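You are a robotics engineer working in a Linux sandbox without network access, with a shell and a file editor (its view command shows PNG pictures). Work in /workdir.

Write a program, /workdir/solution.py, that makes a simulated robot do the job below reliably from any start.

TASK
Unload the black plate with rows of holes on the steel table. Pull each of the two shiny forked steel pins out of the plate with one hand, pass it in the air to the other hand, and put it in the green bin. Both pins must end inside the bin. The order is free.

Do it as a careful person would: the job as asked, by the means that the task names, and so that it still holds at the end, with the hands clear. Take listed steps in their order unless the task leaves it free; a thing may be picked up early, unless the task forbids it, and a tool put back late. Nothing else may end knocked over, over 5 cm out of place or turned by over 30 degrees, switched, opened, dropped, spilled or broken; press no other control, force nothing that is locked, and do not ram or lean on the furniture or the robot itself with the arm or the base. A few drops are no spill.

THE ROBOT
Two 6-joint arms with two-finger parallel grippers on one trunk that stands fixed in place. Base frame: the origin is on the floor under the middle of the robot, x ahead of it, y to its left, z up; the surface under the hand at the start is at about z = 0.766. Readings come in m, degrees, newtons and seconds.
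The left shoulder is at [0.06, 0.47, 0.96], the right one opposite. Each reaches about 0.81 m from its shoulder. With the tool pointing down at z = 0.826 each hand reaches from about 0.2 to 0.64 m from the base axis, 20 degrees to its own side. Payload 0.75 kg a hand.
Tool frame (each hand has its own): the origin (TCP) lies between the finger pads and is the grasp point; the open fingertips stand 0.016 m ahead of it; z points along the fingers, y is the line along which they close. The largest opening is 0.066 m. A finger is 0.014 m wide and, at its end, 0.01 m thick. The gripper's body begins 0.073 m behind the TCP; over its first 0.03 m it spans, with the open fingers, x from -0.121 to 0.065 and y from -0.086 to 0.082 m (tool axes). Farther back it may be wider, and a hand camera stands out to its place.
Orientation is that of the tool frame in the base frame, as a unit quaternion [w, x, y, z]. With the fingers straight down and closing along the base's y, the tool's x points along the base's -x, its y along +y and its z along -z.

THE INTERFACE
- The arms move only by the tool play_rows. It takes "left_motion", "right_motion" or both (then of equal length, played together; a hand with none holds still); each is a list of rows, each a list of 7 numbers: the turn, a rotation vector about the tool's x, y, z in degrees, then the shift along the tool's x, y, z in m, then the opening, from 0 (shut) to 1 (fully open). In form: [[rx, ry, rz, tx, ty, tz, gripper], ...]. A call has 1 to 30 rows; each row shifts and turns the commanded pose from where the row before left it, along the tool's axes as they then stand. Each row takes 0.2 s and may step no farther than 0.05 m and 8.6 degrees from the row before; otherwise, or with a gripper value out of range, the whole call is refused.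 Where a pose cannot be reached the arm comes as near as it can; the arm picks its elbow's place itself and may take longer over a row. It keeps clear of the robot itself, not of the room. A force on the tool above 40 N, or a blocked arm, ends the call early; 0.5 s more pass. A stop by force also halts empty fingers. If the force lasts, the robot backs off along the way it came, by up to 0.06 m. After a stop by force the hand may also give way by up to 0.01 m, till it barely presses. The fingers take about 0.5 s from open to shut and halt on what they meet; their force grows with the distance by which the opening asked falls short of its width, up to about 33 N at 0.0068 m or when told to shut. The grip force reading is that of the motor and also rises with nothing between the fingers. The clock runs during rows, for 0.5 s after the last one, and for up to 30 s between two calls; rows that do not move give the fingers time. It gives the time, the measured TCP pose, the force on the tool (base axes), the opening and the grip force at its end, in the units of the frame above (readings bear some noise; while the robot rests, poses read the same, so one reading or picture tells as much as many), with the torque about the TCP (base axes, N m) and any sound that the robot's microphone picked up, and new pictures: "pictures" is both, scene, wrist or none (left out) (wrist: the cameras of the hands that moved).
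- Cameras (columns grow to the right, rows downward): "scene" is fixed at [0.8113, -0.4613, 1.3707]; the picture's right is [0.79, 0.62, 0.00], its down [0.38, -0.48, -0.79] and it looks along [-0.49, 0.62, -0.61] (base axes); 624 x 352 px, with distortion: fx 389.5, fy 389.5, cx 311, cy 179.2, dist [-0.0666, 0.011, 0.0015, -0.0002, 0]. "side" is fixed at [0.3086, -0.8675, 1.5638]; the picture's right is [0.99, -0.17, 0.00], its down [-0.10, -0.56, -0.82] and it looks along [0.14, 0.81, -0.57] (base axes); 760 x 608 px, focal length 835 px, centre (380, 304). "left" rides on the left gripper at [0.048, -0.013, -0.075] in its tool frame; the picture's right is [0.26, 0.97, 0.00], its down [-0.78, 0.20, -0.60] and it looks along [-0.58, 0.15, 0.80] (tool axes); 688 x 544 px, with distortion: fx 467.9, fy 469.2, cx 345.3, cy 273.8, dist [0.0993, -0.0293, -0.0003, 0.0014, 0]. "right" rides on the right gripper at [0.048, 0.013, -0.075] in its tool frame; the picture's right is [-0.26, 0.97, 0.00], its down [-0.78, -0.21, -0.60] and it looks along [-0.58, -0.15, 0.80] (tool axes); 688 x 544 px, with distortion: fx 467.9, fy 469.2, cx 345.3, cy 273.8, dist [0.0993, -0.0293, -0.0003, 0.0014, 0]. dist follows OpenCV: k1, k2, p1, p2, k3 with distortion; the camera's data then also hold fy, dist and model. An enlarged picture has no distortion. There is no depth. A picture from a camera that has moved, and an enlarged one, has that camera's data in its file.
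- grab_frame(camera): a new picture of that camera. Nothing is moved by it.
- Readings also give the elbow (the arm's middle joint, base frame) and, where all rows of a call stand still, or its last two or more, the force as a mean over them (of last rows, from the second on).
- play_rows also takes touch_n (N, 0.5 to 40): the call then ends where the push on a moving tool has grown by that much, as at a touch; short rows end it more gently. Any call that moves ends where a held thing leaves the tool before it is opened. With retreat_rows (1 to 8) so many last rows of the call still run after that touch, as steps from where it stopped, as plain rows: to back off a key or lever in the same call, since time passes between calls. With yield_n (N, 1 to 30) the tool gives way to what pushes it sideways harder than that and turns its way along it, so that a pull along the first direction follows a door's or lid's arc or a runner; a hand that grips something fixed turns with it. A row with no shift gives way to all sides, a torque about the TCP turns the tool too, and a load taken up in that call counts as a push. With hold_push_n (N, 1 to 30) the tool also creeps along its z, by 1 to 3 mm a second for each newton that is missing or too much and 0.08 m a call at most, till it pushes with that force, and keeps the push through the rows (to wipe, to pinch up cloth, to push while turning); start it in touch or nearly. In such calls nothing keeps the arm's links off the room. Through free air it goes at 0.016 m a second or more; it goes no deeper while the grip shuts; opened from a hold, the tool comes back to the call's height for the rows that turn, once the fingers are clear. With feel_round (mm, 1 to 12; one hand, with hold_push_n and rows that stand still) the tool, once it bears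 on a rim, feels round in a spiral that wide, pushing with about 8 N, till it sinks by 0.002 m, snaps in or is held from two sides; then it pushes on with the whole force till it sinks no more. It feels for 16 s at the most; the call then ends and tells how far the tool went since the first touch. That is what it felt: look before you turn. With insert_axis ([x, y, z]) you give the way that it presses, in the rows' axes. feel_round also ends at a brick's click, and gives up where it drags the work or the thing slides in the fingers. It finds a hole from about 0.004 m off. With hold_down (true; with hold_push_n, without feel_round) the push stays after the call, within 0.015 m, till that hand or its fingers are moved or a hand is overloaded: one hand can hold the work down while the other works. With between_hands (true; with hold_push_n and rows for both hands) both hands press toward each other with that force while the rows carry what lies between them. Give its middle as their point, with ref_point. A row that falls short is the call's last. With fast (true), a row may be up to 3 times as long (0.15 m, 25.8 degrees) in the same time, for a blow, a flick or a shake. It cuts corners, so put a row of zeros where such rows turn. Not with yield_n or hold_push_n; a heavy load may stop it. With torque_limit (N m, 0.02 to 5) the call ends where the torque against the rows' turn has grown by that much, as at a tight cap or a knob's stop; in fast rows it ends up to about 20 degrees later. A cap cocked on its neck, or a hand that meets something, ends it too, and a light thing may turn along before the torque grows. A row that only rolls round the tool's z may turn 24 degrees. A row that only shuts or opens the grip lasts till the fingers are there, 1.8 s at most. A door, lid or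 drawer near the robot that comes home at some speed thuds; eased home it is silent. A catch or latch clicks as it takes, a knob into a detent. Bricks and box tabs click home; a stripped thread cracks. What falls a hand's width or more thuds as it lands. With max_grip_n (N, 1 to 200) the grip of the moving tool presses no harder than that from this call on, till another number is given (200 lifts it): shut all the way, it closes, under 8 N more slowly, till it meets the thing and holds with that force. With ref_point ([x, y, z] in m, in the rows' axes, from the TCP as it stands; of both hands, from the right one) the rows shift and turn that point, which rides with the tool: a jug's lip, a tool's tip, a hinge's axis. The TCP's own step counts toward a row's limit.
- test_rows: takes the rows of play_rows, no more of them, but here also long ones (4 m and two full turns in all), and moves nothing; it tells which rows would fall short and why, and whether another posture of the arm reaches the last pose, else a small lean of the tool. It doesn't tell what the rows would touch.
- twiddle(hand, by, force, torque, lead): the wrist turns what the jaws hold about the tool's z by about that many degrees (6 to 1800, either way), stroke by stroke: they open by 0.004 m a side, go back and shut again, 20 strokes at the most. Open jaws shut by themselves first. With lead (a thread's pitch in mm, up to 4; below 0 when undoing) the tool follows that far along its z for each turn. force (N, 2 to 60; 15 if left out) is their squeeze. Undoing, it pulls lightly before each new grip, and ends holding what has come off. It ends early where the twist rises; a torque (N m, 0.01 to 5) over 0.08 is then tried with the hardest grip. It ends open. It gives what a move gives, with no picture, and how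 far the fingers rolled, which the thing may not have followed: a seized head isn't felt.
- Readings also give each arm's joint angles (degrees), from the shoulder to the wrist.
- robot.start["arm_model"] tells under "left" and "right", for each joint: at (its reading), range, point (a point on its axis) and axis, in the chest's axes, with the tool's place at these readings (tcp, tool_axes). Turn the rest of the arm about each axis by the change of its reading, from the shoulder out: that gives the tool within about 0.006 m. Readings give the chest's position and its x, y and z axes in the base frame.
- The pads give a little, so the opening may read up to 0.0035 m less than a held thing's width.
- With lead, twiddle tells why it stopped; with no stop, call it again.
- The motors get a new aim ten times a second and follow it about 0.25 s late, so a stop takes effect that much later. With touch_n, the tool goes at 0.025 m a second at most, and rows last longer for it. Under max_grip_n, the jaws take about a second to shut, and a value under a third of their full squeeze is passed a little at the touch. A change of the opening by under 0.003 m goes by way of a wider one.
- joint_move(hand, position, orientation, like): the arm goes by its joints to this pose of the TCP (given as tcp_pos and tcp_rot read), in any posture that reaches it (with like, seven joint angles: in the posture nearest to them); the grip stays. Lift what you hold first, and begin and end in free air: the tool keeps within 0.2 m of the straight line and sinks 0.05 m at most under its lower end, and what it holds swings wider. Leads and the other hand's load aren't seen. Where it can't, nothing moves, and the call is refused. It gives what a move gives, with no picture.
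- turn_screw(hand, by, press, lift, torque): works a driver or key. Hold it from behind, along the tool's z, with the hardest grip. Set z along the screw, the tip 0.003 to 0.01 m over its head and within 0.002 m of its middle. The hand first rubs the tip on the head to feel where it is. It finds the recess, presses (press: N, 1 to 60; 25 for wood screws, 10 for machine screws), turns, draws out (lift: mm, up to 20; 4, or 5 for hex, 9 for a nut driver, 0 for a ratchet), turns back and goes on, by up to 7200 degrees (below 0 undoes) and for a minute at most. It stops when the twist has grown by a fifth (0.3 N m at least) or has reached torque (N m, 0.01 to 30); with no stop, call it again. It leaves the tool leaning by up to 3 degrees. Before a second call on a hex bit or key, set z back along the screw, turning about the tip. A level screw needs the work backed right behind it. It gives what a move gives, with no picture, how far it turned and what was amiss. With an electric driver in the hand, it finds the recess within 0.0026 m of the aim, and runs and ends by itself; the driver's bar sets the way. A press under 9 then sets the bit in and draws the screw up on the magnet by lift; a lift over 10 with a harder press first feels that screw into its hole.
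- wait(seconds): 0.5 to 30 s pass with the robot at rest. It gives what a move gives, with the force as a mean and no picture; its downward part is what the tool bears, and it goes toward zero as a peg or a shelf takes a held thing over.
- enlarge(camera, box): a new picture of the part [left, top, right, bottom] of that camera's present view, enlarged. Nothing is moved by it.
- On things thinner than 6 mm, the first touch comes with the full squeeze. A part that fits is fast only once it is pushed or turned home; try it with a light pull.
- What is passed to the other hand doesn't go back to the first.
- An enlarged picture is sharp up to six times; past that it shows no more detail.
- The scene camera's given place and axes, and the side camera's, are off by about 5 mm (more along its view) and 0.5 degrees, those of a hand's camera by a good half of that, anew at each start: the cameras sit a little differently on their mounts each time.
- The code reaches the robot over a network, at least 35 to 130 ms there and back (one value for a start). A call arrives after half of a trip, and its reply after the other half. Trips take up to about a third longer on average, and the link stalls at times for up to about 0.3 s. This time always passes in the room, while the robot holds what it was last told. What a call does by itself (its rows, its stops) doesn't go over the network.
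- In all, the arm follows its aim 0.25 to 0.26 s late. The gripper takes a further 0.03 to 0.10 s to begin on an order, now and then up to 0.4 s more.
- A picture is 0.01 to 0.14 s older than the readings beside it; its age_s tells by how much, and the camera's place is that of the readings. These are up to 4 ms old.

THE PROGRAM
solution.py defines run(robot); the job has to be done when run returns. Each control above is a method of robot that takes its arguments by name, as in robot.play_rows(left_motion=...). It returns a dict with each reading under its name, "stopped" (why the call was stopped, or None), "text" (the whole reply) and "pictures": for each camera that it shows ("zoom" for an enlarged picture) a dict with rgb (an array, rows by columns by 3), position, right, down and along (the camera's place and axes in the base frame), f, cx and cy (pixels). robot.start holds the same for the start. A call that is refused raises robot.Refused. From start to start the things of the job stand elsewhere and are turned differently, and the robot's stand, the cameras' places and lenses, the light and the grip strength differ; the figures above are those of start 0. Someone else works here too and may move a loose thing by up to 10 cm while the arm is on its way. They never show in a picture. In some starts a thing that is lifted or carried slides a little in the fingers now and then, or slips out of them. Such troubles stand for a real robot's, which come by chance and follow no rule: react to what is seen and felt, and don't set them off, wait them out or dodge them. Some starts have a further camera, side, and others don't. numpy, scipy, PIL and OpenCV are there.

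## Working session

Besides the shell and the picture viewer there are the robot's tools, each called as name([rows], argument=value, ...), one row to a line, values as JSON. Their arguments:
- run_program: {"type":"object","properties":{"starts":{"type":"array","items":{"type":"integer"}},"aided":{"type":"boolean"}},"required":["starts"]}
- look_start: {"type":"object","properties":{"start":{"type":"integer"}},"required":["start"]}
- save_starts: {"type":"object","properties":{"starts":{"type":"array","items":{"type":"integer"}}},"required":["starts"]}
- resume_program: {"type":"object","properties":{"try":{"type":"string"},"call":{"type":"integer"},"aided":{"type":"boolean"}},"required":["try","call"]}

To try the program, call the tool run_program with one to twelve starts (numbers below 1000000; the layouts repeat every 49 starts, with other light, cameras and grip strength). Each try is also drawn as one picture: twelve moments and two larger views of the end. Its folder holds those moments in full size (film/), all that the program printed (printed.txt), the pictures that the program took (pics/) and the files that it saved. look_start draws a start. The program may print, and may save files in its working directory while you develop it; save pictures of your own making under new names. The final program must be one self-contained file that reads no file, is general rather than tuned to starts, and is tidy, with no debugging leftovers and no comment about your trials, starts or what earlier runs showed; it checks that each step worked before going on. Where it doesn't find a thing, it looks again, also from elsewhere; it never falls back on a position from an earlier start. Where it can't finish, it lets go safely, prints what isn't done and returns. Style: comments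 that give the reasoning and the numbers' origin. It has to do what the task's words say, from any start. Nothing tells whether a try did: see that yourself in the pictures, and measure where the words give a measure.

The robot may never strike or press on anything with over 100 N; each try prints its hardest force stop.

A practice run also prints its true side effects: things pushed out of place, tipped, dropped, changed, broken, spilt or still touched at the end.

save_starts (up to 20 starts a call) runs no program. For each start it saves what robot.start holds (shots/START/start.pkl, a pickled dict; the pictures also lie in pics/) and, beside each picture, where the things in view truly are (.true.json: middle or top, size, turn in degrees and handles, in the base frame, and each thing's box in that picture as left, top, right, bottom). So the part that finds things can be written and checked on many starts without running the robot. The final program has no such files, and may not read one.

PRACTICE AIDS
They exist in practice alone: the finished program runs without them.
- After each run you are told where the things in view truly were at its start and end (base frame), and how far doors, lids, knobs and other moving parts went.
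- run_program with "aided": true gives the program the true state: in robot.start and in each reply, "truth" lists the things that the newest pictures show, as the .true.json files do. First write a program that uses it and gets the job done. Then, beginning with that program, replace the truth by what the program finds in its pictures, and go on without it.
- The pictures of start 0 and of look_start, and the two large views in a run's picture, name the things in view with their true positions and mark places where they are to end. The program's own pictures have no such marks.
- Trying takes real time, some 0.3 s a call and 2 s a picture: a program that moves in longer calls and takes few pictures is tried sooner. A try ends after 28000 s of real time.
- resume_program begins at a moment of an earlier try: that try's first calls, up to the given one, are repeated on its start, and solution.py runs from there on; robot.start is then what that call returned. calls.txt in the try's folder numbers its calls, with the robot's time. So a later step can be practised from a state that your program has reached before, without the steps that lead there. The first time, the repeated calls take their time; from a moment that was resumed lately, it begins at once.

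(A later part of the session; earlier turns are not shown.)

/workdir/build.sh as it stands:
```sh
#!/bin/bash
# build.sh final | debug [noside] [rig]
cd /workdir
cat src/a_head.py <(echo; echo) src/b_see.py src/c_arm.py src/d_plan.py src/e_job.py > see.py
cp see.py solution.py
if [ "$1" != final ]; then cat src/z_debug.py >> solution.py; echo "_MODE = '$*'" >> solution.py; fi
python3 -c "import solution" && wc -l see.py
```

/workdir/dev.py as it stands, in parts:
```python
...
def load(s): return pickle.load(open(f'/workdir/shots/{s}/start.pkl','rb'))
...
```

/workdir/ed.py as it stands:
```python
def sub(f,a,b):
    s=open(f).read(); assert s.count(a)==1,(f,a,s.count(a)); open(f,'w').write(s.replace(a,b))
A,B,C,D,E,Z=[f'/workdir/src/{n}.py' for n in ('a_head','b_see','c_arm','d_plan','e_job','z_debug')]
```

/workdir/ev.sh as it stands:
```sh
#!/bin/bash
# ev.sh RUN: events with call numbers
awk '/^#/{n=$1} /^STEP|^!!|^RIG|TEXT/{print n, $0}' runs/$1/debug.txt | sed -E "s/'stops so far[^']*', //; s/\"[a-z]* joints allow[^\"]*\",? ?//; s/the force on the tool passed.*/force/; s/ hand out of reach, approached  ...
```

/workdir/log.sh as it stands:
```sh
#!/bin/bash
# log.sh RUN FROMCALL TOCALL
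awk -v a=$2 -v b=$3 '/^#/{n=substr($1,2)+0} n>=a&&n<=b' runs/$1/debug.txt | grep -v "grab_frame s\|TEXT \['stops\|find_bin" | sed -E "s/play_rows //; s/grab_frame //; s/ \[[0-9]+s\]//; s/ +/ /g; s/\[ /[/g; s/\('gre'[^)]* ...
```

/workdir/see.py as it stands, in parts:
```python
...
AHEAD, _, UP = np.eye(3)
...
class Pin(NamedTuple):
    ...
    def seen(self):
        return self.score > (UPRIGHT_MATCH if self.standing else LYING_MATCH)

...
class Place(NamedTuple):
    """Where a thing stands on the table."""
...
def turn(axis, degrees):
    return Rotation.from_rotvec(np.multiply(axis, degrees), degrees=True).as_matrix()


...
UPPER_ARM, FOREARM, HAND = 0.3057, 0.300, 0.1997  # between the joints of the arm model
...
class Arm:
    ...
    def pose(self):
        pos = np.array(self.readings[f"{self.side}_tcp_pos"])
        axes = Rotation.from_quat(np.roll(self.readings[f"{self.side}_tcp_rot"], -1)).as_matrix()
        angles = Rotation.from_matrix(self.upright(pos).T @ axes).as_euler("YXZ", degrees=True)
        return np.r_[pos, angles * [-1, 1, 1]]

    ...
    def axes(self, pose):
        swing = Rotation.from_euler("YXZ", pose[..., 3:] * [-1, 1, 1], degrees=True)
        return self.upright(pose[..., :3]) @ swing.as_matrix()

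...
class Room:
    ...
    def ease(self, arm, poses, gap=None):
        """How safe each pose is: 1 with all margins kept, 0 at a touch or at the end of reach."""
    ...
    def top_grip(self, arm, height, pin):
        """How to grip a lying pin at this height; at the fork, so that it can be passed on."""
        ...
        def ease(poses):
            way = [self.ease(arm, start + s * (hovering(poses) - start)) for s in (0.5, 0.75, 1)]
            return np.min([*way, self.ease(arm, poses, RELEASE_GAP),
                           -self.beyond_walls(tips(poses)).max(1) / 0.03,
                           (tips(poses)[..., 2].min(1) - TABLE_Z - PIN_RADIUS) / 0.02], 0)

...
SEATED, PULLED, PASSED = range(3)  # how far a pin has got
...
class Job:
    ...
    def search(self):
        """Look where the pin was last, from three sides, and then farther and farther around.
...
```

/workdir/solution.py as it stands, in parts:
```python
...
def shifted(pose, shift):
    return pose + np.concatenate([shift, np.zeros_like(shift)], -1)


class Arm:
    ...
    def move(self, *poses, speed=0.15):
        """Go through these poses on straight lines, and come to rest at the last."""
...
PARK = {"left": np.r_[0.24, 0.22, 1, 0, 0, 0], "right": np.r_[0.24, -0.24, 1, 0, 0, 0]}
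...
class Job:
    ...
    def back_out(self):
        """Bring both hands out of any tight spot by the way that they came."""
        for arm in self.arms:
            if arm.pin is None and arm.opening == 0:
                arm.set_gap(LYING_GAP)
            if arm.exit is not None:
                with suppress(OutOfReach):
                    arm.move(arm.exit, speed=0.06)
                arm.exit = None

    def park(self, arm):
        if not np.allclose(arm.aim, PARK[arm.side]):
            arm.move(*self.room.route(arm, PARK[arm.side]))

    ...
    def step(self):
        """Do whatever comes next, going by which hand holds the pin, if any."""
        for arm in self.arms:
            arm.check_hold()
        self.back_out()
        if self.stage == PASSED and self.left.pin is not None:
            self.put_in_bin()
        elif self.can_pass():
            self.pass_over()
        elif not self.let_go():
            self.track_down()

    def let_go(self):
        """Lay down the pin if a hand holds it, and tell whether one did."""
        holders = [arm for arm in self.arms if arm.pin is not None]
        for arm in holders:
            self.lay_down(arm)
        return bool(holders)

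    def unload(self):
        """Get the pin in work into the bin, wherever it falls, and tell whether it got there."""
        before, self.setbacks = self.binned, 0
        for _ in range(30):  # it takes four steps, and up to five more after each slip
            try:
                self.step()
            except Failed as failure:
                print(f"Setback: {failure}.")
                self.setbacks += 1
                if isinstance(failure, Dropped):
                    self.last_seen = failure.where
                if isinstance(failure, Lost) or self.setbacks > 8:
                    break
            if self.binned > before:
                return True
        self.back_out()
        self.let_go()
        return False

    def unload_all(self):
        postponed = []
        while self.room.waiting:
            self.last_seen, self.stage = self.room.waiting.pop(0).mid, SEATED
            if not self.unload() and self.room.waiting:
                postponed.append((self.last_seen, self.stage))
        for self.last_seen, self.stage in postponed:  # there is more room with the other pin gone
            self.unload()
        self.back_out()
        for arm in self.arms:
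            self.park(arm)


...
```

run_program(starts=[63,77,87,88,34,42,43,44], aided=true)

```text
start 63: the program ran to its end; ended at 306 s after 94 calls; force stops 0; side effects: none; picture: runs/019_start63/film.png
truly, at the start (base frame, m): burred steel pin middle [0.605, 0.055, 0.784], turned -80.0 degrees; green parts bin middle [0.414, 0.208, 0.78], turned 103.0 degrees; burred steel pin middle [0.605, -0.13, 0.784], turned -65.0 degrees; bolt middle [0.6, 0.168, 0.759], turned -90.0 degrees; cream regulator knob middle [0.28, 0.511, 0.785], turned to 135.0 degrees (shut 0.0, open 270.0); blue bench buffer middle [0.588, 0.55, 0.94], slid to 0.0 (shut 0.0, open 0.018)
truly, at the end (base frame, m): burred steel pin middle [0.38, 0.235, 0.763], turned -62.0 degrees; green parts bin middle [0.414, 0.208, 0.78], turned 103.0 degrees; burred steel pin middle [0.388, 0.182, 0.763], turned -124.0 degrees; cream regulator knob middle [0.28, 0.511, 0.785], turned to 135.0 degrees (shut 0.0, open 270.0); black air knob middle [0.291, 0.568, 0.783], turned to 0.0 degrees (shut 0.0, open 90.0); bolt middle [0.6, 0.168, 0.759], turned -90.0 degrees
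truly, parts that move: cream regulator knob turns from 0 (shut) to 270 (open) degrees: 135 at the start, 135 to 135 on the way, 135 at the end; blue bench buffer slides from 0 (shut) to 18 (open) mm: 0 at the start, 0 to 0 on the way, 0 at the end; black air knob turns from 0 (shut) to 90 (open) degrees: 0 at the start, 0 to 0 on the way, 0 at the end; buffer wheel spindle turns from 0 (shut) to 360 (open) degrees: -0 at the start, -0 to -0 on the way, -0 at the end; buffer switch turns from 0 (shut) to 45 (open) degrees: 0 at the start, 0 to 0 on the way, 0 at the end
Both pins lie in the bin.
calls 94 t 305.6 trac pickR pass put_ trac trac pickR pass put_ trac

start 77: the program ran to its end; ended at 293 s after 94 calls; force stops 0; side effects: none; picture: runs/019_start77/film.png
truly, at the start (base frame, m): burred steel pin middle [0.605, 0.055, 0.784], turned -80.0 degrees; green parts bin middle [0.349, 0.236, 0.78], turned -10.0 degrees; burred steel pin middle [0.605, -0.13, 0.784], turned -65.0 degrees; cream regulator knob middle [0.279, 0.511, 0.785], turned to 135.0 degrees (shut 0.0, open 270.0); bolt middle [0.6, 0.156, 0.759], turned -90.0 degrees; blue bench buffer middle [0.588, 0.55, 0.94], slid to 0.0 (shut 0.0, open 0.018)
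truly, at the end (base frame, m): burred steel pin middle [0.348, 0.228, 0.763], turned 56.0 degrees; green parts bin middle [0.349, 0.236, 0.78], turned -10.0 degrees; burred steel pin middle [0.357, 0.275, 0.763], turned -99.0 degrees; cream regulator knob middle [0.279, 0.511, 0.785], turned to 135.0 degrees (shut 0.0, open 270.0); bolt middle [0.6, 0.156, 0.759], turned -90.0 degrees
truly, parts that move: cream regulator knob turns from 0 (shut) to 270 (open) degrees: 135 at the start, 135 to 135 on the way, 135 at the end; blue bench buffer slides from 0 (shut) to 18 (open) mm: 0 at the start, 0 to 0 on the way, 0 at the end; buffer switch turns from 0 (shut) to 45 (open) degrees: 0 at the start, 0 to 0 on the way, 0 at the end
Both pins lie in the bin.
calls 94 t 293.4 trac pickR pass put_ trac trac pickR pass put_ trac

start 87: the program ran to its end; ended at 310 s after 98 calls; force stops 0; side effects: none; picture: runs/019_start87/film.png
truly, at the start (base frame, m): burred steel pin middle [0.555, 0.005, 0.784], turned -80.0 degrees; green parts bin middle [0.356, 0.202, 0.78], turned 89.0 degrees; burred steel pin middle [0.555, -0.18, 0.784], turned -65.0 degrees; cream regulator knob middle [0.23, 0.461, 0.785], turned to 135.0 degrees (shut 0.0, open 270.0); blue bench buffer middle [0.538, 0.5, 0.94], slid to 0.0 (shut 0.0, open 0.018); bolt middle [0.691, 0.18, 0.759], turned -90.0 degrees
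truly, at the end (base frame, m): burred steel pin middle [0.296, 0.206, 0.763], turned -32.0 degrees; green parts bin middle [0.356, 0.202, 0.78], turned 89.0 degrees; burred steel pin middle [0.336, 0.187, 0.763], turned 153.0 degrees; cream regulator knob middle [0.23, 0.461, 0.785], turned to 135.0 degrees (shut 0.0, open 270.0); blue bench buffer middle [0.538, 0.5, 0.94], slid to 0.0 (shut 0.0, open 0.018)
truly, parts that move: cream regulator knob turns from 0 (shut) to 270 (open) degrees: 135 at the start, 135 to 135 on the way, 135 at the end; blue bench buffer slides from 0 (shut) to 18 (open) mm: 0 at the start, 0 to 0 on the way, 0 at the end; buffer wheel spindle turns from 0 (shut) to 360 (open) degrees: -0 at the start, -0 to -0 on the way, -0 at the end; buffer switch turns from 0 (shut) to 45 (open) degrees: 0 at the start, 0 to 0 on the way, 0 at the end
Both pins lie in the bin.
calls 98 t 310.0 trac pickR pass put_ trac trac pickR pass put_ trac

start 88: the program ran to its end; ended at 312 s after 94 calls; force stops 0; side effects: none; picture: runs/019_start88/film.png
truly, at the start (base frame, m): burred steel pin middle [0.555, 0.005, 0.784], turned -80.0 degrees; green parts bin middle [0.402, 0.166, 0.78], turned -117.0 degrees; burred steel pin middle [0.555, -0.18, 0.784], turned -65.0 degrees
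truly, at the end (base frame, m): burred steel pin middle [0.399, 0.173, 0.763], turned 166.0 degrees; green parts bin middle [0.402, 0.166, 0.78], turned -117.0 degrees; burred steel pin middle [0.469, 0.158, 0.763], turned -19.0 degrees; cream regulator knob middle [0.229, 0.461, 0.785], turned to 135.0 degrees (shut 0.0, open 270.0); black air knob middle [0.241, 0.518, 0.783], turned to 0.0 degrees (shut 0.0, open 90.0); blue bench buffer middle [0.538, 0.5, 0.94], slid to 0.0 (shut 0.0, open 0.018)
truly, parts that move: cream regulator knob turns from 0 (shut) to 270 (open) degrees: 135 at the start, 135 to 135 on the way, 135 at the end; black air knob turns from 0 (shut) to 90 (open) degrees: 0 at the start, 0 to 0 on the way, 0 at the end; blue bench buffer slides from 0 (shut) to 18 (open) mm: 0 at the start, 0 to 0 on the way, 0 at the end; buffer switch turns from 0 (shut) to 45 (open) degrees: 0 at the start, 0 to 0 on the way, 0 at the end; buffer wheel spindle turns from 0 (shut) to 360 (open) degrees: -0 at the start, -0 to -0 on the way, -0 at the end
Both pins lie in the bin.
calls 94 t 312.1 trac pickR pass put_ trac trac pickR pass put_ trac

start 34: the program ran to its end; ended at 292 s after 94 calls; force stops 0; side effects: none; picture: runs/019_start34/film.png
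truly, at the start (base frame, m): burred steel pin middle [0.555, -0.045, 0.784], turned -80.0 degrees; green parts bin middle [0.314, 0.115, 0.78], turned -75.0 degrees; burred steel pin middle [0.555, -0.23, 0.784], turned -65.0 degrees; bolt middle [0.55, 0.063, 0.759], turned -90.0 degrees; cream regulator knob middle [0.23, 0.411, 0.785], turned to 135.0 degrees (shut 0.0, open 270.0); blue bench buffer middle [0.538, 0.45, 0.94], slid to 0.0 (shut 0.0, open 0.018); black air knob middle [0.241, 0.468, 0.783], turned to 0.0 degrees (shut 0.0, open 90.0); buffer wheel spindle middle [0.535, 0.53, 1.003], turned to -0.0 degrees (shut 0.0, open 360.0)
truly, at the end (base frame, m): burred steel pin middle [0.285, 0.096, 0.763], turned 17.0 degrees; green parts bin middle [0.314, 0.115, 0.78], turned -75.0 degrees; burred steel pin middle [0.304, 0.105, 0.763], turned 29.0 degrees; cream regulator knob middle [0.23, 0.411, 0.785], turned to 135.0 degrees (shut 0.0, open 270.0); black air knob middle [0.241, 0.468, 0.783], turned to 0.0 degrees (shut 0.0, open 90.0); blue bench buffer middle [0.538, 0.45, 0.94], slid to 0.0 (shut 0.0, open 0.018); bolt middle [0.55, 0.063, 0.759], turned -90.0 degrees; buffer wheel spindle middle [0.535, 0.53, 1.003], turned to -0.0 degrees (shut 0.0, open 360.0)
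truly, parts that move: cream regulator knob turns from 0 (shut) to 270 (open) degrees: 135 at the start, 135 to 135 on the way, 135 at the end; blue bench buffer slides from 0 (shut) to 18 (open) mm: 0 at the start, 0 to 0 on the way, 0 at the end; black air knob turns from 0 (shut) to 90 (open) degrees: 0 at the start, 0 to 0 on the way, 0 at the end; buffer wheel spindle turns from 0 (shut) to 360 (open) degrees: -0 at the start, -0 to -0 on the way, -0 at the end
Both pins lie in the bin.
calls 94 t 291.7 trac pickR pass put_ trac trac pickR pass put_ trac

start 42: the program ran to its end; ended at 310 s after 96 calls; force stops 0; side effects: none; picture: runs/019_start42/film.png
truly, at the start (base frame, m): burred steel pin middle [0.555, -0.045, 0.784], turned -80.0 degrees; green parts bin middle [0.343, 0.088, 0.78], turned -115.0 degrees; burred steel pin middle [0.555, -0.23, 0.784], turned -65.0 degrees; bolt middle [0.496, 0.13, 0.759], turned -90.0 degrees; cream regulator knob middle [0.23, 0.411, 0.785], turned to 135.0 degrees (shut 0.0, open 270.0)
truly, at the end (base frame, m): burred steel pin middle [0.342, 0.079, 0.763], turned 176.0 degrees; green parts bin middle [0.343, 0.088, 0.78], turned -115.0 degrees; burred steel pin middle [0.372, 0.069, 0.763], turned -5.0 degrees; cream regulator knob middle [0.23, 0.411, 0.785], turned to 135.0 degrees (shut 0.0, open 270.0); black air knob middle [0.241, 0.468, 0.783], turned to 0.0 degrees (shut 0.0, open 90.0); bolt middle [0.496, 0.13, 0.759], turned -90.0 degrees; blue bench buffer middle [0.538, 0.45, 0.94], slid to 0.0 (shut 0.0, open 0.018); buffer wheel spindle middle [0.535, 0.53, 1.003], turned to -0.0 degrees (shut 0.0, open 360.0)
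truly, parts that move: cream regulator knob turns from 0 (shut) to 270 (open) degrees: 135 at the start, 135 to 135 on the way, 135 at the end; black air knob turns from 0 (shut) to 90 (open) degrees: 0 at the start, 0 to 0 on the way, 0 at the end; blue bench buffer slides from 0 (shut) to 18 (open) mm: 0 at the start, 0 to 0 on the way, 0 at the end; buffer wheel spindle turns from 0 (shut) to 360 (open) degrees: -0 at the start, -0 to -0 on the way, -0 at the end; buffer switch turns from 0 (shut) to 45 (open) degrees: 0 at the start, 0 to 0 on the way, 0 at the end
Both pins lie in the bin.
calls 96 t 309.9 trac pickR pass put_ trac trac pickR pass put_ trac

start 43: the program ran to its end; ended at 281 s after 92 calls; force stops 0; side effects: none; picture: runs/019_start43/film.png
truly, at the start (base frame, m): burred steel pin middle [0.555, 0.055, 0.784], turned -80.0 degrees; green parts bin middle [0.368, 0.271, 0.78], turned -100.0 degrees; burred steel pin middle [0.555, -0.13, 0.784], turned -65.0 degrees; bolt middle [0.55, 0.29, 0.759], turned -90.0 degrees; cream regulator knob middle [0.23, 0.511, 0.785], turned to 135.0 degrees (shut 0.0, open 270.0)
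truly, at the end (base frame, m): burred steel pin middle [0.349, 0.268, 0.763], turned 131.0 degrees; green parts bin middle [0.368, 0.271, 0.78], turned -100.0 degrees; burred steel pin middle [0.368, 0.248, 0.763], turned 145.0 degrees; bolt middle [0.55, 0.29, 0.759], turned -90.0 degrees; black air knob middle [0.241, 0.568, 0.783], turned to 0.0 degrees (shut 0.0, open 90.0); blue bench buffer middle [0.538, 0.55, 0.94], slid to 0.0 (shut 0.0, open 0.018)
truly, parts that move: cream regulator knob turns from 0 (shut) to 270 (open) degrees: 135 at the start, 135 to 135 on the way, 135 at the end; black air knob turns from 0 (shut) to 90 (open) degrees: 0 at the start, 0 to 0 on the way, 0 at the end; blue bench buffer slides from 0 (shut) to 18 (open) mm: 0 at the start, 0 to 0 on the way, 0 at the end; buffer wheel spindle turns from 0 (shut) to 360 (open) degrees: -0 at the start, -0 to -0 on the way, -0 at the end
Both pins lie in the bin.
calls 92 t 280.8 trac pickR pass put_ trac trac pickR pass put_ trac

start 44: the program ran to its end; ended at 787 s after 132 calls; force stops 0; side effects: none; picture: runs/019_start44/film.png
truly, at the start (base frame, m): burred steel pin middle [0.555, -0.045, 0.784], turned -80.0 degrees; green parts bin middle [0.405, 0.063, 0.78], turned -95.0 degrees; burred steel pin middle [0.555, -0.23, 0.784], turned -65.0 degrees; bolt middle [0.55, 0.174, 0.759], turned -90.0 degrees; blue bench buffer middle [0.538, 0.45, 0.94], slid to 0.0 (shut 0.0, open 0.018); cream regulator knob middle [0.229, 0.411, 0.785], turned to 135.0 degrees (shut 0.0, open 270.0)
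truly, at the end (base frame, m): burred steel pin middle [0.582, 0.08, 0.759], turned 12.0 degrees; green parts bin middle [0.405, 0.063, 0.78], turned -95.0 degrees; burred steel pin middle [0.432, 0.067, 0.763], turned 10.0 degrees; cream regulator knob middle [0.229, 0.411, 0.785], turned to 135.0 degrees (shut 0.0, open 270.0); black air knob middle [0.241, 0.468, 0.783], turned to 0.0 degrees (shut 0.0, open 90.0); blue bench buffer middle [0.538, 0.45, 0.94], slid to 0.0 (shut 0.0, open 0.018); bolt middle [0.55, 0.174, 0.759], turned -90.0 degrees; buffer wheel spindle middle [0.535, 0.531, 1.003], turned to -0.0 degrees (shut 0.0, open 360.0)
truly, parts that move: blue bench buffer slides from 0 (shut) to 18 (open) mm: 0 at the start, 0 to 0 on the way, 0 at the end; cream regulator knob turns from 0 (shut) to 270 (open) degrees: 135 at the start, 135 to 135 on the way, 135 at the end; black air knob turns from 0 (shut) to 90 (open) degrees: 0 at the start, 0 to 0 on the way, 0 at the end; buffer wheel spindle turns from 0 (shut) to 360 (open) degrees: -0 at the start, -0 to -0 on the way, -0 at the end; buffer switch turns from 0 (shut) to 45 (open) degrees: 0 at the start, 0 to 0 on the way, 0 at the end
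Setback: the right hand missed the pin or lost it.
Setback: the right hand missed the pin or lost it.
Setback: the pin was seen neither in the bin nor within reach.
Not done: 1 of the two pins did not arrive in the bin.
calls 132 t 786.7 trac pickR pass put_ trac trac pickR !Dropped trac pickR !Dropped trac !Lost
```

```bash
cd /workdir; ./ev.sh 019_start44; ./log.sh 019_start44 54 100 190
```

```text
#15 track_down;#17 pick_up right ;#27 pass_over;#39 put_in_bin;#50 track_down;#53 track_down;#57 pick_up right ;#67 TEXT ['stopped in row 9 (right hand): the held thing left the tool; the commanded pose is now the measured one'];#67 Dropped the right hand missed the pin or lost it;#69 track_down;#73 pick_up right ;#83 Dropped the right hand missed the pin or lost it;#85 track_down;#131 Lost the pin was seen neither in the bin nor within reach;
#54 l [.244 .217 .997] gap .0654 F [8 -12 1] q [54 -7 111 0 77 0] 
#55 r [.468 -.121 .923] gap .0498 F [-18 -14 -3] q [41 32 70 0 68 0] 
#56 r [.469 -.121 .924] gap .0659 F [-15 -12 -2] q [40 32 70 0 68 0] 
#57 right [([.555, -.045, .784], -80.0, 0), ([.432, .067, .763], 10.0, 91)]
 scan at [.546 -.057 .766] []
 saw .59 [.546 -.056 .792] [-. -. 1.] 
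STEP pick_up right 
#58 r [.47 -.122 .924] gap .0501 F [-8 -6 -1] q [40 32 70 0 68 0] 
#59 r [.456 -.133 .884] gap .0501 F [13 11 -5] q [40 19 112 -1 6 2] 
#60 r [.474 -.116 .854] gap .0501 F [-11 -10 4] q [40 26 107 0 2 1] 
#61 right [([.555, -.045, .784], -80.0, 0), ([.432, .067, .763], 10.0, 91)]
 fit_pin .55 [.556 -.053 .778] ax [.015 -.037 .999] moved [11 3 -14]
#62 r [.536 -.07 .81 ] gap .0501 F [-14 -11 4] q [40 43 86 -3 6 6] 
#63 right [([.555, -.045, .784], -80.0, 0), ([.432, .067, .763], 10.0, 91)]
 fit_pin .60 [.557 -.051 .779] ax [.032 -.025 .999] moved [0 3 1]
#64 r [.557 -.051 .797] gap .0501 F [-16 -12 4] q [40 49 77 -1 10 4] 
#65 right [([.555, -.045, .784], -80.0, 0), ([.432, .067, .763], 10.0, 91)]
 fit_pin .62 [.556 -.05 .781] ax [.034 -.026 .999] moved [-1 1 1]
 side_grip [.556 -.05 .799 45. . 3.351] miss [-1.1 .5 1.3] ease [.716]
#66 r [.558 -.051 .797] gap .0175 F [-16 -13 4] q [40 49 76 0 10 3] 
 note_held right [.013 . .011] [-.71 . -.704]
#67 r [.555 -.053 .85 ] gap .0 F [-2 0 -1] q [40 43 75 1 19 3] stopped in row 9 (right hand): the held thing left the tool; the commanded pose is now the measured one
 TEXT ['stopped in row 9 (right hand): the held thing left the tool; the commanded pose is now the measured one']
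!! raise Dropped the right hand missed the pin or lost it
#68 r [.554 -.053 .85 ] gap .04 F [-1 0 -1] q [40 43 75 1 19 3] 
#69 r [.556 -.053 .856] gap .04 F [6 6 -5] q [40 42 75 0 19 3] 
STEP track_down
#70 l [.241 .22 .997] gap .0654 F [2 -2 -2] q [54 -8 111 0 77 0] 
#71 r [.479 -.118 .907] gap .04 F [3 4 -7] q [40 36 66 0 69 0] 
#72 r [.479 -.118 .907] gap .0659 F [-2 -3 -9] q [40 36 66 0 69 0] 
#73 right [([.554, -.046, .784], -66.0, 0), ([.432, .067, .763], 10.0, 91)]
 scan at [.555 -.053 .766] []
 saw .61 [.547 -.055 .79 ] [-. -. 1.] 
STEP pick_up right 
#74 r [.479 -.118 .91 ] gap .0501 F [6 4 -5] q [40 36 66 0 69 0] 
#75 r [.445 -.117 .884] gap .0501 F [12 11 -6] q [42 19 111 1 5 0] 
#76 r [.462 -.1 .856] gap .0501 F [-9 -9 5] q [43 26 107 5 1 -4] 
#77 right [([.554, -.046, .784], -66.0, 0), ([.432, .067, .763], 10.0, 91)]
 fit_pin .61 [.554 -.054 .778] ax [.012 -.037 .999] moved [7 1 -12]
#78 r [.535 -.069 .809] gap .0501 F [-14 -11 4] q [40 43 87 0 5 3] 
#79 right [([.554, -.046, .784], -66.0, 0), ([.432, .067, .763], 10.0, 91)]
 fit_pin .60 [.555 -.052 .78 ] ax [.016 -.035 .999] moved [2 2 2]
#80 r [.555 -.053 .798] gap .0501 F [-16 -12 6] q [40 48 78 0 8 3] 
#81 right [([.554, -.046, .784], -66.0, 0), ([.432, .067, .763], 10.0, 91)]
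 fit_pin .58 [.555 -.05 .78 ] ax [.031 -.028 .999] moved [0 2 0]
 side_grip [.556 -.051 .798 45. . 3.343] miss [.7 2.4 -. ] ease [.713]
#82 r [.556 -.053 .798] gap .0162 F [-9 -5 3] q [40 48 78 2 8 1] 
 note_held right [.012 . .013] [-.719 . -.695]
#83 r [.551 -.057 .851] gap .0001 F [-2 -1 -9] q [40 42 78 1 18 2] 
!! raise Dropped the right hand missed the pin or lost it
#84 r [.552 -.058 .851] gap .0401 F [-1 -2 -8] q [40 42 78 0 18 3] 
#85 r [.552 -.057 .852] gap .0401 F [-1 0 -8] q [40 42 78 0 18 3] 
STEP track_down
#86 r [.474 -.123 .908] gap .0401 F [-4 -4 -7] q [40 34 68 0 68 0] 
#87 r [.475 -.123 .91 ] gap .0659 F [-4 -3 -8] q [40 34 68 0 69 0] 
#88 right [([.582, .08, .759], 12.0, 91), ([.432, .067, .763], 10.0, 91)]
 scan at [.551 -.057 .766] []
#89 r [.471 -.047 .919] gap .0659 F [9 10 -4] q [46 31 76 0 43 120] 
#90 right [([.582, .08, .759], 12.0, 91), ([.432, .067, .763], 10.0, 91)]
 scan at [.551 -.057 .766] []
#91 r [.538 -.131 .921] gap .0659 F [-4 -2 -5] q [35 31 77 0 43 -98] 
#92 r [.546 -.139 .924] gap .0659 F [-9 -6 -5] q [34 31 77 0 43 -120] 
#93 right [([.582, .08, .759], 12.0, 91), ([.432, .067, .763], 10.0, 91)]
 scan at [.551 -.057 .766] []
 saw .26 [.451 .047 .79 ] [.2 -1. . ] bin
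#94 r [.384 -.113 .926] gap .0659 F [-2 -3 -6] q [48 28 75 0 77 0] 
#95 right [([.582, .08, .759], 12.0, 91), ([.432, .067, .763], 10.0, 91)]
 scan at [.431 -.057 .766] []
 saw .29 [.438 .069 .751] [.2 -1. -. ] bin
#96 r [.49 -.212 .941] gap .0659 F [-18 -10 -4] q [31 30 69 0 80 0] 
#97 right [([.582, .08, .759], 12.0, 91), ([.432, .067, .763], 10.0, 91)]
 scan at [.551 -.177 .766] []
#98 r [.478 -.021 .917] gap .0659 F [-18 -18 -2] q [42 44 53 18 66 27] 
#99 right [([.582, .08, .759], 12.0, 91), ([.432, .067, .763], 10.0, 91)]
 scan at [.551 .063 .766] []
 saw .35 [.581 .078 .75 ] [.2 -1. -. ] 
 gp right [.578 .035 .765 55. -25. 165. ] gap .054 worth -.07 miss [101 57 -152]
 gp right [.571 .052 .765 60. -20. 165. ] gap .055 worth -.00 miss [93 73 -152]
 gp right [.574 .039 .764 60. -20. -10. ] gap .059 worth -.00 miss [97 61 -153]
 gp right [.568 .065 .766 60. -20. 165. ] gap .055 worth -.00 miss [90 87 -151]
 gp left [.576 .095 .774 30. 20. 30. ] gap .064 worth -.00 miss [336 -125 -226]
 gp left [.573 .077 .778 30. 5. 35. ] gap .056 worth -.00 miss [333 -143 -222]
 gp left [.565 .11 .771 45. 15. 15. ] gap .065 worth -.00 miss [325 -110 -229]
#100 r [.567 -.126 .894] gap .0659 F [-9 -4 -5] q [34 44 56 0 61 0] 
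```

View /workdir/runs/019_start44/film.png

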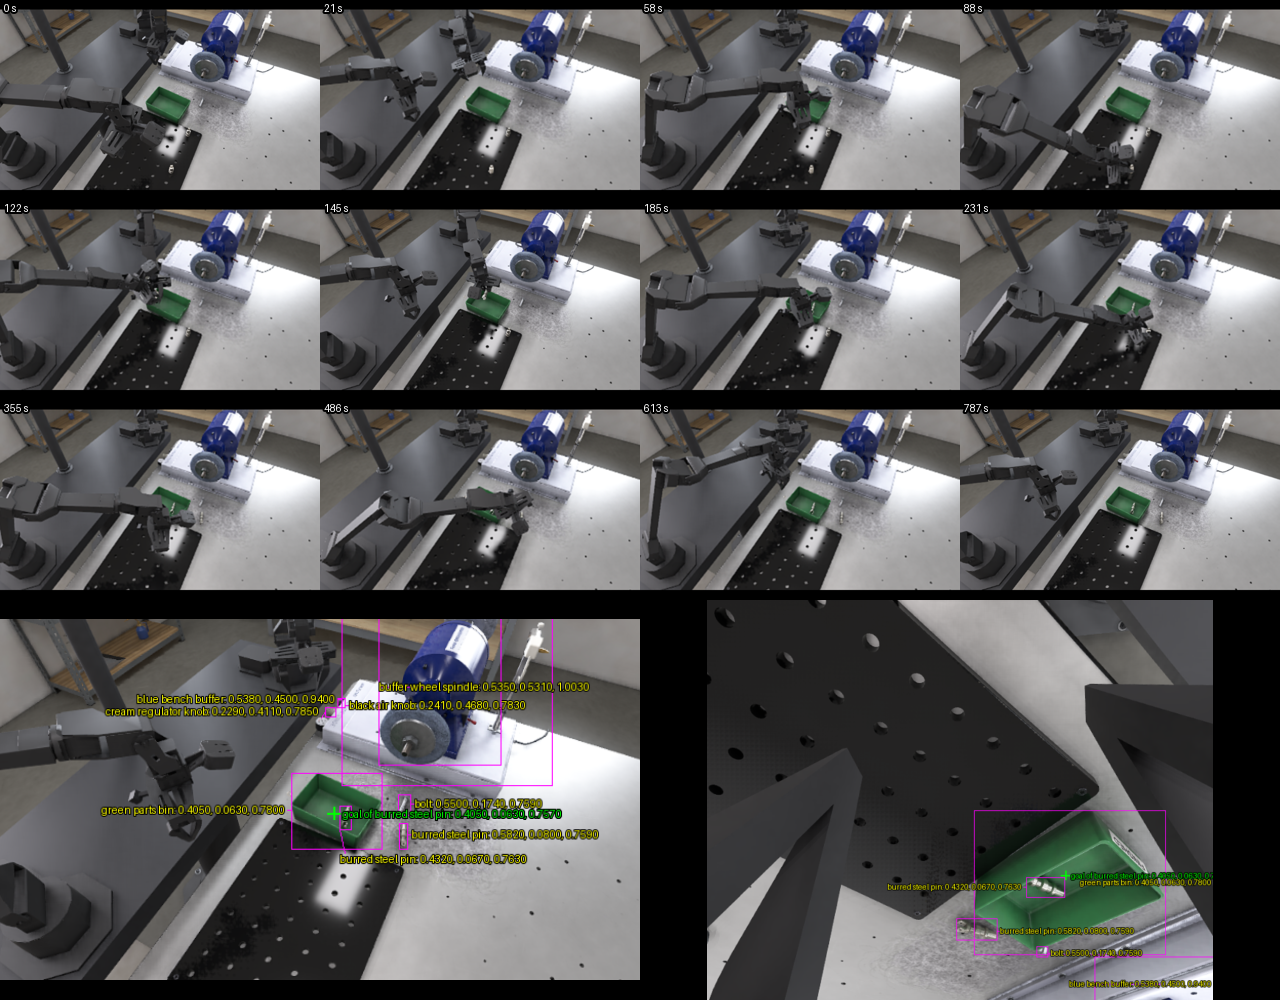

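```bash
cd /workdir; cat > t29.py <<'E'
# where pins came to rest after a drop (first truth after it that shows a lying pin outside the bin)
import glob,re,ast,numpy as np,pickle
out=[]
for r in sorted(glob.glob('runs/0*')):
    try: L=open(r+'/debug.txt').read().split('\n')
    except: continue
    plate=None; want=None; seen=[]
    for l in L:
        m=re.search(r'find_plate \(array\(\[(.*?)\]\), (.*?)\)',l)
        if m: plate=(np.array(m[1].split(','),float),float(m[2]))
        if l.startswith('RIG') or 'raise Dropped' in l: want=want or l[:30]
        if want and 'grab_frame' in l and '[(' in l:
            try: T=ast.literal_eval(l[l.index('[('):])
            except: continue
            b=[t for t in T if t[0]=='gre']
            for t in T:
                if t[0]=='bur' and len(t)>3 and t[3] and t[3]>60 and (t[1][2]<0.761 or t[1][2]>0.766) and all(np.linalg.norm(np.subtract(t[1],s))>.004 for s in seen):
                    seen.append(t[1]); out.append(dict(r=r[5:],why=want,pos=t[1],yaw=t[2],plate=plate,bin=b[0] if b else None)); want=None; break
pickle.dump(out,open('tmp/drops.pkl','wb'))
for o in out: print(o['r'],o['why'][:14],o['pos'],o['yaw'],o['plate'] and o['plate'][0].round(2))
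E
python3 t29.py; cat t18.py | head -40
```

```text
012_start1 RIG drop left  [0.431, -0.02, 0.775] -96.0 [ 0.44 -0.18]
012_start1 !! raise Dropp [0.423, 0.008, 0.775] 95.0 [ 0.44 -0.18]
012_start1 RIG drop right [0.524, 0.011, 0.775] 89.0 [ 0.44 -0.18]
012_start2 RIG drop left  [0.4, 0.006, 0.759] -83.0 [ 0.45 -0.22]
012_start4 !! raise Dropp [0.418, 0.072, 0.759] 59.0 [ 0.45 -0.18]
012_start5 RIG drop left  [0.339, 0.148, 0.759] -86.0 [ 0.45 -0.12]
012_start5 RIG drop right [0.516, 0.068, 0.775] 113.0 [ 0.45 -0.12]
012_start7 RIG drop left  [0.337, 0.13, 0.861] 77.0 [ 0.49 -0.23]
012_start8 RIG drop right [0.45, -0.134, 0.775] -124.0 [ 0.45 -0.19]
012_start8 RIG drop right [0.289, 0.231, 0.877] -158.0 [ 0.45 -0.19]
014_start1 RIG drop left  [0.426, -0.074, 0.775] -147.0 [ 0.44 -0.18]
014_start1 RIG drop right [0.48, 0.026, 0.775] -62.0 [ 0.44 -0.18]
014_start1 !! raise Dropp [0.44, 0.0, 0.775] 120.0 [ 0.44 -0.18]
014_start12 RIG drop left  [0.428, -0.165, 0.775] 145.0 [ 0.46 -0.18]
014_start12 RIG drop right [0.434, -0.166, 0.775] -37.0 [ 0.46 -0.18]
014_start4 RIG drop left  [0.412, -0.065, 0.775] 30.0 [ 0.45 -0.18]
014_start4 !! raise Dropp [0.375, -0.046, 0.775] 36.0 [ 0.45 -0.18]
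014_start4 RIG drop right [0.965, 0.006, 0.759] 3.0 [ 0.45 -0.18]
014_start7 RIG drop right [0.663, -0.289, 0.775] 115.0 [ 0.49 -0.23]
014_start7 RIG drop right [0.774, -0.036, 0.759] -168.0 [ 0.49 -0.23]
016_start1 RIG drop left  [0.42, -0.049, 0.775] -139.0 [ 0.44 -0.18]
016_start1 RIG drop right [0.37, 0.096, 0.867] 11.0 [ 0.44 -0.18]
016_start12 RIG drop left  [0.566, -0.091, 0.775] -167.0 [ 0.46 -0.18]
016_start20 RIG drop right [0.519, -0.037, 0.775] -103.0 [ 0.44 -0.14]
016_start20 RIG drop right [0.546, 0.161, 0.759] -59.0 [ 0.44 -0.14]
016_start20 !! raise Dropp [0.378, -0.088, 0.775] 159.0 [ 0.44 -0.14]
016_start4 RIG drop left  [0.405, 0.099, 0.759] 80.0 [ 0.45 -0.18]
016_start4 RIG drop right [0.385, -0.078, 0.775] 141.0 [ 0.45 -0.18]
016_start4 !! raise Dropp [0.381, -0.089, 0.775] 137.0 [ 0.45 -0.18]
017_start30 !! raise Dropp [0.55, -0.085, 0.775] -144.0 [ 0.45 -0.13]
018_start36 RIG drop right [0.339, 0.258, 0.873] 45.0 [ 0.45 -0.14]
018_start36 RIG drop right [0.607, 0.153, 0.759] 6.0 [ 0.45 -0.14]
018_start37 RIG drop right [0.592, -0.095, 0.775] -53.0 [ 0.46 -0.13]
018_start37 RIG drop right [0.396, 0.185, 0.868] 62.0 [ 0.46 -0.13]
018_start38 !! raise Dropp [0.323, 0.187, 0.873] 68.0 [ 0.44 -0.19]
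018_start38 RIG drop right [0.626, -0.052, 0.77] 94.0 [ 0.44 -0.19]
018_start39 RIG drop right [0.546, -0.213, 0.775] -9.0 [ 0.44 -0.17]
018_start39 !! raise Dropp [0.378, -0.154, 0.775] -89.0 [ 0.44 -0.17]
018_start40 RIG drop right [0.584, -0.145, 0.775] -44.0 [ 0.46 -0.17]
018_start40 RIG drop right [0.57, -0.023, 0.775] 132.0 [ 0.46 -0.17]
018_start41 RIG drop right [0.421, -0.141, 0.775] 2.0 [ 0.44 -0.18]
018_start41 RIG drop right [0.307, 0.181, 0.876] -136.0 [ 0.44 -0.18]
019_start44 !! raise Dropp [0.582, 0.08, 0.759] 12.0 [ 0.45 -0.24]
# t18.py RUN:call ...: overlays of the best lying fit near the truth
import sys, numpy as np, cv2
from see import *; from looks import scans; from dev import loadpic, sheet; from dbg import drawpin
ims=[];lab=[]
for a in sys.argv[1:]:
    r,cs=a.split(':'); S={x[1]:x for x in scans(r)}
    for c in cs.split(','):
        k,c,f,tr,nxt=S[int(c)]; p=loadpic(f)
        t=min([t for t in tr if t[0]=='bur' and t[3]>20],key=lambda t:np.linalg.norm(project(p,np.array(t[1]))[0]-[344,272]))
        ax=turn(UP,grid(range(0,360,5)))@AHEAD; q=fit_pin(p,np.array(t[1]),ax,WHOLE,0.03)
        ims.append(cv2.resize(p['rgb'],None,fx=.45,fy=.45,interpolation=cv2.INTER_AREA)); d=drawpin(p,q,half=0.048); ims.append(cv2.resize(d,(245,245))); lab+=[c,f'{q.score:.2f}']
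sheet(ims,4,labels=lab)
```

```bash
cd /workdir; cat > t30.py <<'E'
# feasibility of lying grips at given spots
import pickle,sys,numpy as np
from see import *
class R: pass
def job(plate,binp):
    r=R(); r.start=pickle.load(open('shots/0/start.pkl','rb')); j=Job(r)
    j.room.plate=Place(np.array(plate),0.); j.room.bin=Place(np.array(binp[:2]),binp[2]); j.stage=PULLED
    return j
if __name__=='__main__':
  for plate,binp,pos,yaw in [((.448,-.23),(.405,.063,-95),(.582,.08,.759),12),((.448,-.13),(.36,.25,-90),(.607,.153,.759),6),((.448,-.13),(.36,.25,-90),(.546,.161,.759),-59)]:
    j=job(plate,binp)
    for s in (1,-1):
        pin=Pin(np.array(pos),s*turn(UP,yaw-90)@AHEAD)
        for arm in j.arms:
            L=[j.room.top_grip(arm,h,pin) for h in (.034,.048,.02)]
            b=max(L,key=lambda l:l.worth)
            ax=arm.axes(b.pose); 
            print(pos,s,arm.side,b.pose.round(3),'gap',round(b.gap,3),'worth',round(b.worth,2),'ease',j.room.ease(arm,b.pose[None],b.gap).round(2),'askew',np.degrees(np.arcsin(abs(pin.axis@ax[:,1]))).round(),'slant',np.degrees(np.arcsin(abs(ax[2,1]))).round(),'span',np.linalg.norm(b.pose[:3]+(.02-HAND)*ax[:,2]-arm.shoulder).round(3))
E
python3 t30.py; grep -m1 find_plate runs/019_start44/debug.txt; ./log.sh 018_start36 100 140 150 | grep -v "^#.* [lr] \[" | head -40
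```

```text
(0.582, 0.08, 0.759) 1 left [ 0.572  0.098  0.785 35.    15.     0.   ] gap 0.058 worth -0.0 ease [-0.37] askew 32.0 slant 12.0 span 0.537
(0.582, 0.08, 0.759) 1 right [ 5.70e-01  6.70e-02  7.74e-01  6.00e+01 -2.00e+01  1.65e+02] gap 0.054 worth -0.0 ease [-4.05] askew 31.0 slant 3.0 span 0.606
(0.582, 0.08, 0.759) -1 left [ 0.572  0.098  0.785 35.    15.     0.   ] gap 0.058 worth -0.0 ease [-0.37] askew 32.0 slant 12.0 span 0.537
(0.582, 0.08, 0.759) -1 right [ 5.70e-01  6.70e-02  7.74e-01  6.00e+01 -2.00e+01  1.65e+02] gap 0.054 worth -0.0 ease [-4.05] askew 31.0 slant 3.0 span 0.606
(0.607, 0.153, 0.759) 1 left [  0.6     0.167   0.788  10.     -5.    -90.   ] gap 0.056 worth -0.0 ease [-0.48] askew 35.0 slant 10.0 span 0.588
(0.607, 0.153, 0.759) 1 right [ 0.591  0.131  0.774 60.    -5.    -5.   ] gap 0.06 worth -0.0 ease [-5.53] askew 41.0 slant 2.0 span 0.655
(0.607, 0.153, 0.759) -1 left [  0.6     0.167   0.788  10.     -5.    -90.   ] gap 0.056 worth -0.0 ease [-0.48] askew 35.0 slant 10.0 span 0.588
(0.607, 0.153, 0.759) -1 right [ 0.591  0.131  0.774 60.    -5.    -5.   ] gap 0.06 worth -0.0 ease [-5.53] askew 41.0 slant 2.0 span 0.655
(0.546, 0.161, 0.759) 1 left [  0.523   0.146   0.786  10.    -25.    120.   ] gap 0.041 worth 0.68 ease [0.89] askew 3.0 slant 3.0 span 0.542
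(0.546, 0.161, 0.759) 1 right [ 5.22e-01  1.44e-01  7.75e-01  6.00e+01  1.50e+01 -1.65e+02] gap 0.04 worth -0.0 ease [-5.72] askew 2.0 slant 6.0 span 0.628
(0.546, 0.161, 0.759) -1 left [  0.523   0.146   0.786  10.    -25.    120.   ] gap 0.041 worth 0.68 ease [0.89] askew 3.0 slant 3.0 span 0.542
(0.546, 0.161, 0.759) -1 right [ 5.22e-01  1.44e-01  7.75e-01  6.00e+01  1.50e+01 -1.65e+02] gap 0.04 worth -0.0 ease [-5.72] askew 2.0 slant 6.0 span 0.628
   find_plate (array([ 0.449, -0.243]), 0.0) [20s]
#100 left [([.607, .153, .759], 6.0, 91), ([.343, .252, .763], 44.0, 91)]
 fit_pin .42 [.614 .154 .745] ax [-.243 -.966 -.087] moved [5 -1 -4]
STEP pick_up left 
 gp left [.595 .134 .771 20. -25. -65. ] gap .058 worth .01 miss [81 15 -134]
!! raise Failed the left hand has no room beside the pin
STEP track_down
#104 right [([.607, .153, .759], 6.0, 91), ([.343, .252, .763], 44.0, 91)]
 scan at [.614 .154 .766] []
 saw .27 [.603 .149 .761] [-.3 -.9 . ] 
 gp right [.585 .106 .778 60. -15. 165. ] gap .041 worth -.00 miss [89 81 -155]
 gp right [.588 .123 .778 60. -10. 165. ] gap .043 worth -.00 miss [92 99 -155]
 gp right [.586 .109 .778 60. -15. 165. ] gap .041 worth -.00 miss [90 85 -155]
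 gp right [.593 .136 .778 60. -10. 165. ] gap .043 worth -.00 miss [97 112 -155]
 gp left [.585 .137 .783 25. -40. -55. ] gap .059 worth .11 miss [344 -82 -215]
 gp left [.579 .124 .784 25. -40. -60. ] gap .058 worth .09 miss [338 -95 -213]
 gp left [.59 .15 .782 25. -40. -55. ] gap .058 worth .12 miss [349 -69 -215]
#107 left [([.607, .153, .759], 6.0, 91), ([.343, .252, .763], 44.0, 91)]
 fit_pin .41 [.616 .155 .742] ax [-.226 -.968 -.111] moved [13 6 -20]
STEP pick_up left 
 gp left [.613 .169 .773 10. -5. 50. ] gap .052 worth -.00 miss [105 56 -144]
!! raise Failed the left hand has no room beside the pin
STEP track_down
#111 right [([.607, .153, .759], 6.0, 91), ([.343, .252, .763], 44.0, 91)]
 scan at [.616 .155 .766] []
 saw .26 [.598 .143 .769] [-.4 -.9 . ] 
 gp right [.579 .1 .785 60. -15. 165. ] gap .040 worth -.00 miss [81 76 -148]
 gp right [.583 .118 .785 60. -10. 165. ] gap .042 worth -.00 miss [84 93 -147]
 gp right [.581 .104 .785 60. -15. 165. ] gap .040 worth -.00 miss [82 79 -148]
 gp right [.589 .131 .785 60. -10. 165. ] gap .042 worth -.00 miss [90 106 -148]
 gp left [.579 .132 .79 25. -40. -55. ] gap .059 worth .21 miss [338 -86 -206]
 gp left [.574 .119 .79 25. -40. -55. ] gap .059 worth .20 miss [332 -99 -206]
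 gp left [.583 .145 .789 30. -40. -50. ] gap .059 worth .21 miss [341 -73 -207]
#114 left [([.607, .153, .759], 6.0, 91), ([.343, .252, .763], 44.0, 91)]
 fit_pin .34 [.624 .155 .739] ax [-.135 -.98 -.144] moved [26 11 -29]
STEP pick_up left 
 gp left [.623 .167 .767 15. 20. 60. ] gap .058 worth -.00 miss [152 48 -136]
!! raise Failed the left hand has no room beside the pin
STEP track_down
#118 right [([.607, .153, .759], 6.0, 91), ([.343, .252, .763], 44.0, 91)]
 scan at [.624 .155 .766] []
```

```bash
cd /workdir; for r in runs/019*; do awk '/note_held right/&&!s{getline n; split(p,a,"["); split(n,b,"["); print p; print n; s=1} /^STEP pick_up/{s=0} /^STEP pass/{s=1} /^#/{p=$0}' $r/debug.txt | sed -E 's/play_rows r t[0-9.]+//; s/ q .*//; s/ +/ /g' | paste - - | sed "s/^/${r##*start} /"; done
```

```text
34 #26 [ 0.559 -0.233 0.803] gap 0.0157 F [-6 -3 4]	#27 [ 0.554 -0.234 0.861] gap 0.0144 F [ 2 2 -10]
34 #66 [ 0.558 -0.046 0.806] gap 0.018 F [-14 -12 5]	#67 [ 0.553 -0.05 0.853] gap 0.0179 F [ 1 2 -10]
42 #26 [ 0.559 -0.242 0.806] gap 0.0158 F [-14 -6 6]	#27 [ 0.556 -0.243 0.862] gap 0.0158 F [ -2 -1 -11]
42 #68 [ 0.561 -0.053 0.806] gap 0.0177 F [-13 -12 3]	#69 [ 0.558 -0.056 0.856] gap 0.0176 F [ 0 0 -10]
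43 #24 [ 0.558 -0.133 0.8 ] gap 0.0156 F [-11 -8 4]	#25 [ 0.554 -0.137 0.853] gap 0.0156 F [ 0 0 -10]
43 #64 [0.561 0.053 0.799] gap 0.0181 F [6 7 3]	#65 [0.555 0.048 0.843] gap 0.0181 F [ 1 1 -10]
44 #26 [ 0.557 -0.236 0.798] gap 0.0159 F [-6 -1 6]	#27 [ 0.553 -0.238 0.857] gap 0.016 F [ 0 0 -11]
44 #66 [ 0.558 -0.051 0.797] gap 0.0175 F [-16 -13 4]	#67 [ 0.555 -0.053 0.85 ] gap 0.0 F [-2 0 -1]
44 #82 [ 0.556 -0.053 0.798] gap 0.0162 F [-9 -5 3]	#83 [ 0.551 -0.057 0.851] gap 0.0001 F [-2 -1 -9]
63 #26 [ 0.606 -0.131 0.806] gap 0.016 F [-7 -4 5]	#27 [ 0.602 -0.135 0.857] gap 0.0159 F [-1 -1 -9]
63 #66 [0.603 0.051 0.808] gap 0.0182 F [-21 -16 8]	#67 [0.601 0.048 0.855] gap 0.0182 F [11 10 -9]
77 #26 [ 0.601 -0.121 0.796] gap 0.0162 F [-10 -7 4]	#27 [ 0.595 -0.124 0.845] gap 0.0162 F [ -1 -1 -10]
77 #66 [0.597 0.064 0.799] gap 0.0177 F [ -9 -15 8]	#67 [0.592 0.061 0.84 ] gap 0.0177 F [ 4 6 -10]
87 #26 [ 0.55 -0.163 0.8 ] gap 0.0158 F [-12 -11 4]	#27 [ 0.544 -0.164 0.858] gap 0.0158 F [ -3 0 -10]
87 #66 [0.547 0.019 0.799] gap 0.0178 F [-17 -19 4]	#67 [0.543 0.017 0.848] gap 0.0178 F [ 2 1 -9]
88 #26 [ 0.558 -0.186 0.809] gap 0.0158 F [-10 -8 5]	#27 [ 0.554 -0.189 0.863] gap 0.0158 F [ 0 0 -11]
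88 #66 [0.56 0.003 0.809] gap 0.018 F [-16 -17 5]	#67 [ 0.556 -0.001 0.855] gap 0.0178 F [ 0 0 -9]
```

```bash
cd /workdir; python3 - <<'E'
from ed import *
sub(E,'''        for arm in self.arms:
            arm.move(shifted(arm.aim, -0.06 * AHEAD), PARK[arm.side])  # first away from the buffer
''','''        for arm in self.arms:
            with suppress(Blocked):  # first back, away from the buffer
                arm.move(shifted(arm.aim, -0.06 * AHEAD), PARK[arm.side])
''')
sub(E,'''    def unload(self):
''','''    def withdraw(self):
        """Lay down the pin if a hand still holds it, and take both hands clear."""
        for _ in range(4):  # a move that is stopped is taken up again
            with suppress(Failed):
                self.back_out()
                if not self.let_go():
                    for arm in self.arms:
                        self.park(arm)
                    return

    def unload(self):
''')
sub(E,'''        self.back_out()
        self.let_go()
        return False
''','''        self.withdraw()
        return False
''')
sub(E,'''            self.unload()
        self.back_out()
        for arm in self.arms:
            self.park(arm)
''','''            self.unload()
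        self.withdraw()
''')
E
./build.sh final; awk 'length>100' solution.py; python3 -m pyflakes solution.py 2>&1 | head; python3 - <<'E'
import re,ast
s=open('/workdir/solution.py').read(); t=ast.parse(s)
names=[n.name for n in ast.walk(t) if isinstance(n,(ast.FunctionDef,ast.ClassDef))]+[x.id for n in t.body if isinstance(n,ast.Assign) for tt in n.targets for x in ast.walk(tt) if isinstance(x,ast.Name)]
print([n for n in names if len(re.findall(r'\b'+n+r'\b',s))<2])
print([l for l in s.split('\n') if re.search(r'\b(trial|start \d|starts|debug|truth|runs?)\b',l,re.I)])
E
grep -n -B3 -A2 "^# ------" solution.py | head -50; sed -n 1,3p runs/019_start44/calls.txt | cut -c1-300
```

```text
1202 see.py
python3.13: No module named pyflakes
['run']
["The arms' readings can be centimetres off the truth, but a hand's camera is fixed to its", 'def run(robot):']
97-    return np.array(list(product(*values)), float)
98-
99-
100:# ---------------------------------------------------------------- seeing
101-
102-def project(picture, points):
--
436-
437-
438-
439:# ---------------------------------------------------------------- moving
440-#
441-# A pose is six numbers: the TCP's x, y and z, then three turns away from pointing straight
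--
604-        return self.robot.grab_frame(camera=self.side)["pictures"][self.side]
605-
606-
607:# ---------------------------------------------------------------- choosing poses
608-
609-# The bench buffer overhangs the bin's side of the table. It and the plate are both bolted down,
--
845-        return pose[0]
846-
847-
848:# ---------------------------------------------------------------- the job
849-
850-# The hands meet where both reach with ease, high enough for a level hand to clear the bin.
1 3.5 s play_rows
2 6.8 s play_rows
3 6.9 s grab_frame
```

```bash
cd /workdir; python3 - <<'E'
from ed import *
s=open(B).read(); open(B,'w').write(s.rstrip('\n')+'\n')
E
./build.sh final; python3 - <<'E'
s=open('/workdir/solution.py').read(); print('\n\n\n\n' in s, s[-60:])
E
rm -rf src_v4; cp -r src src_v4; md5sum solution.py
```

```text
1200 see.py
False bin.")
    else:
        print("Both pins lie in the bin.")

a1d61afc7eb8a3d2bbea07fb498d63ea  solution.py
```

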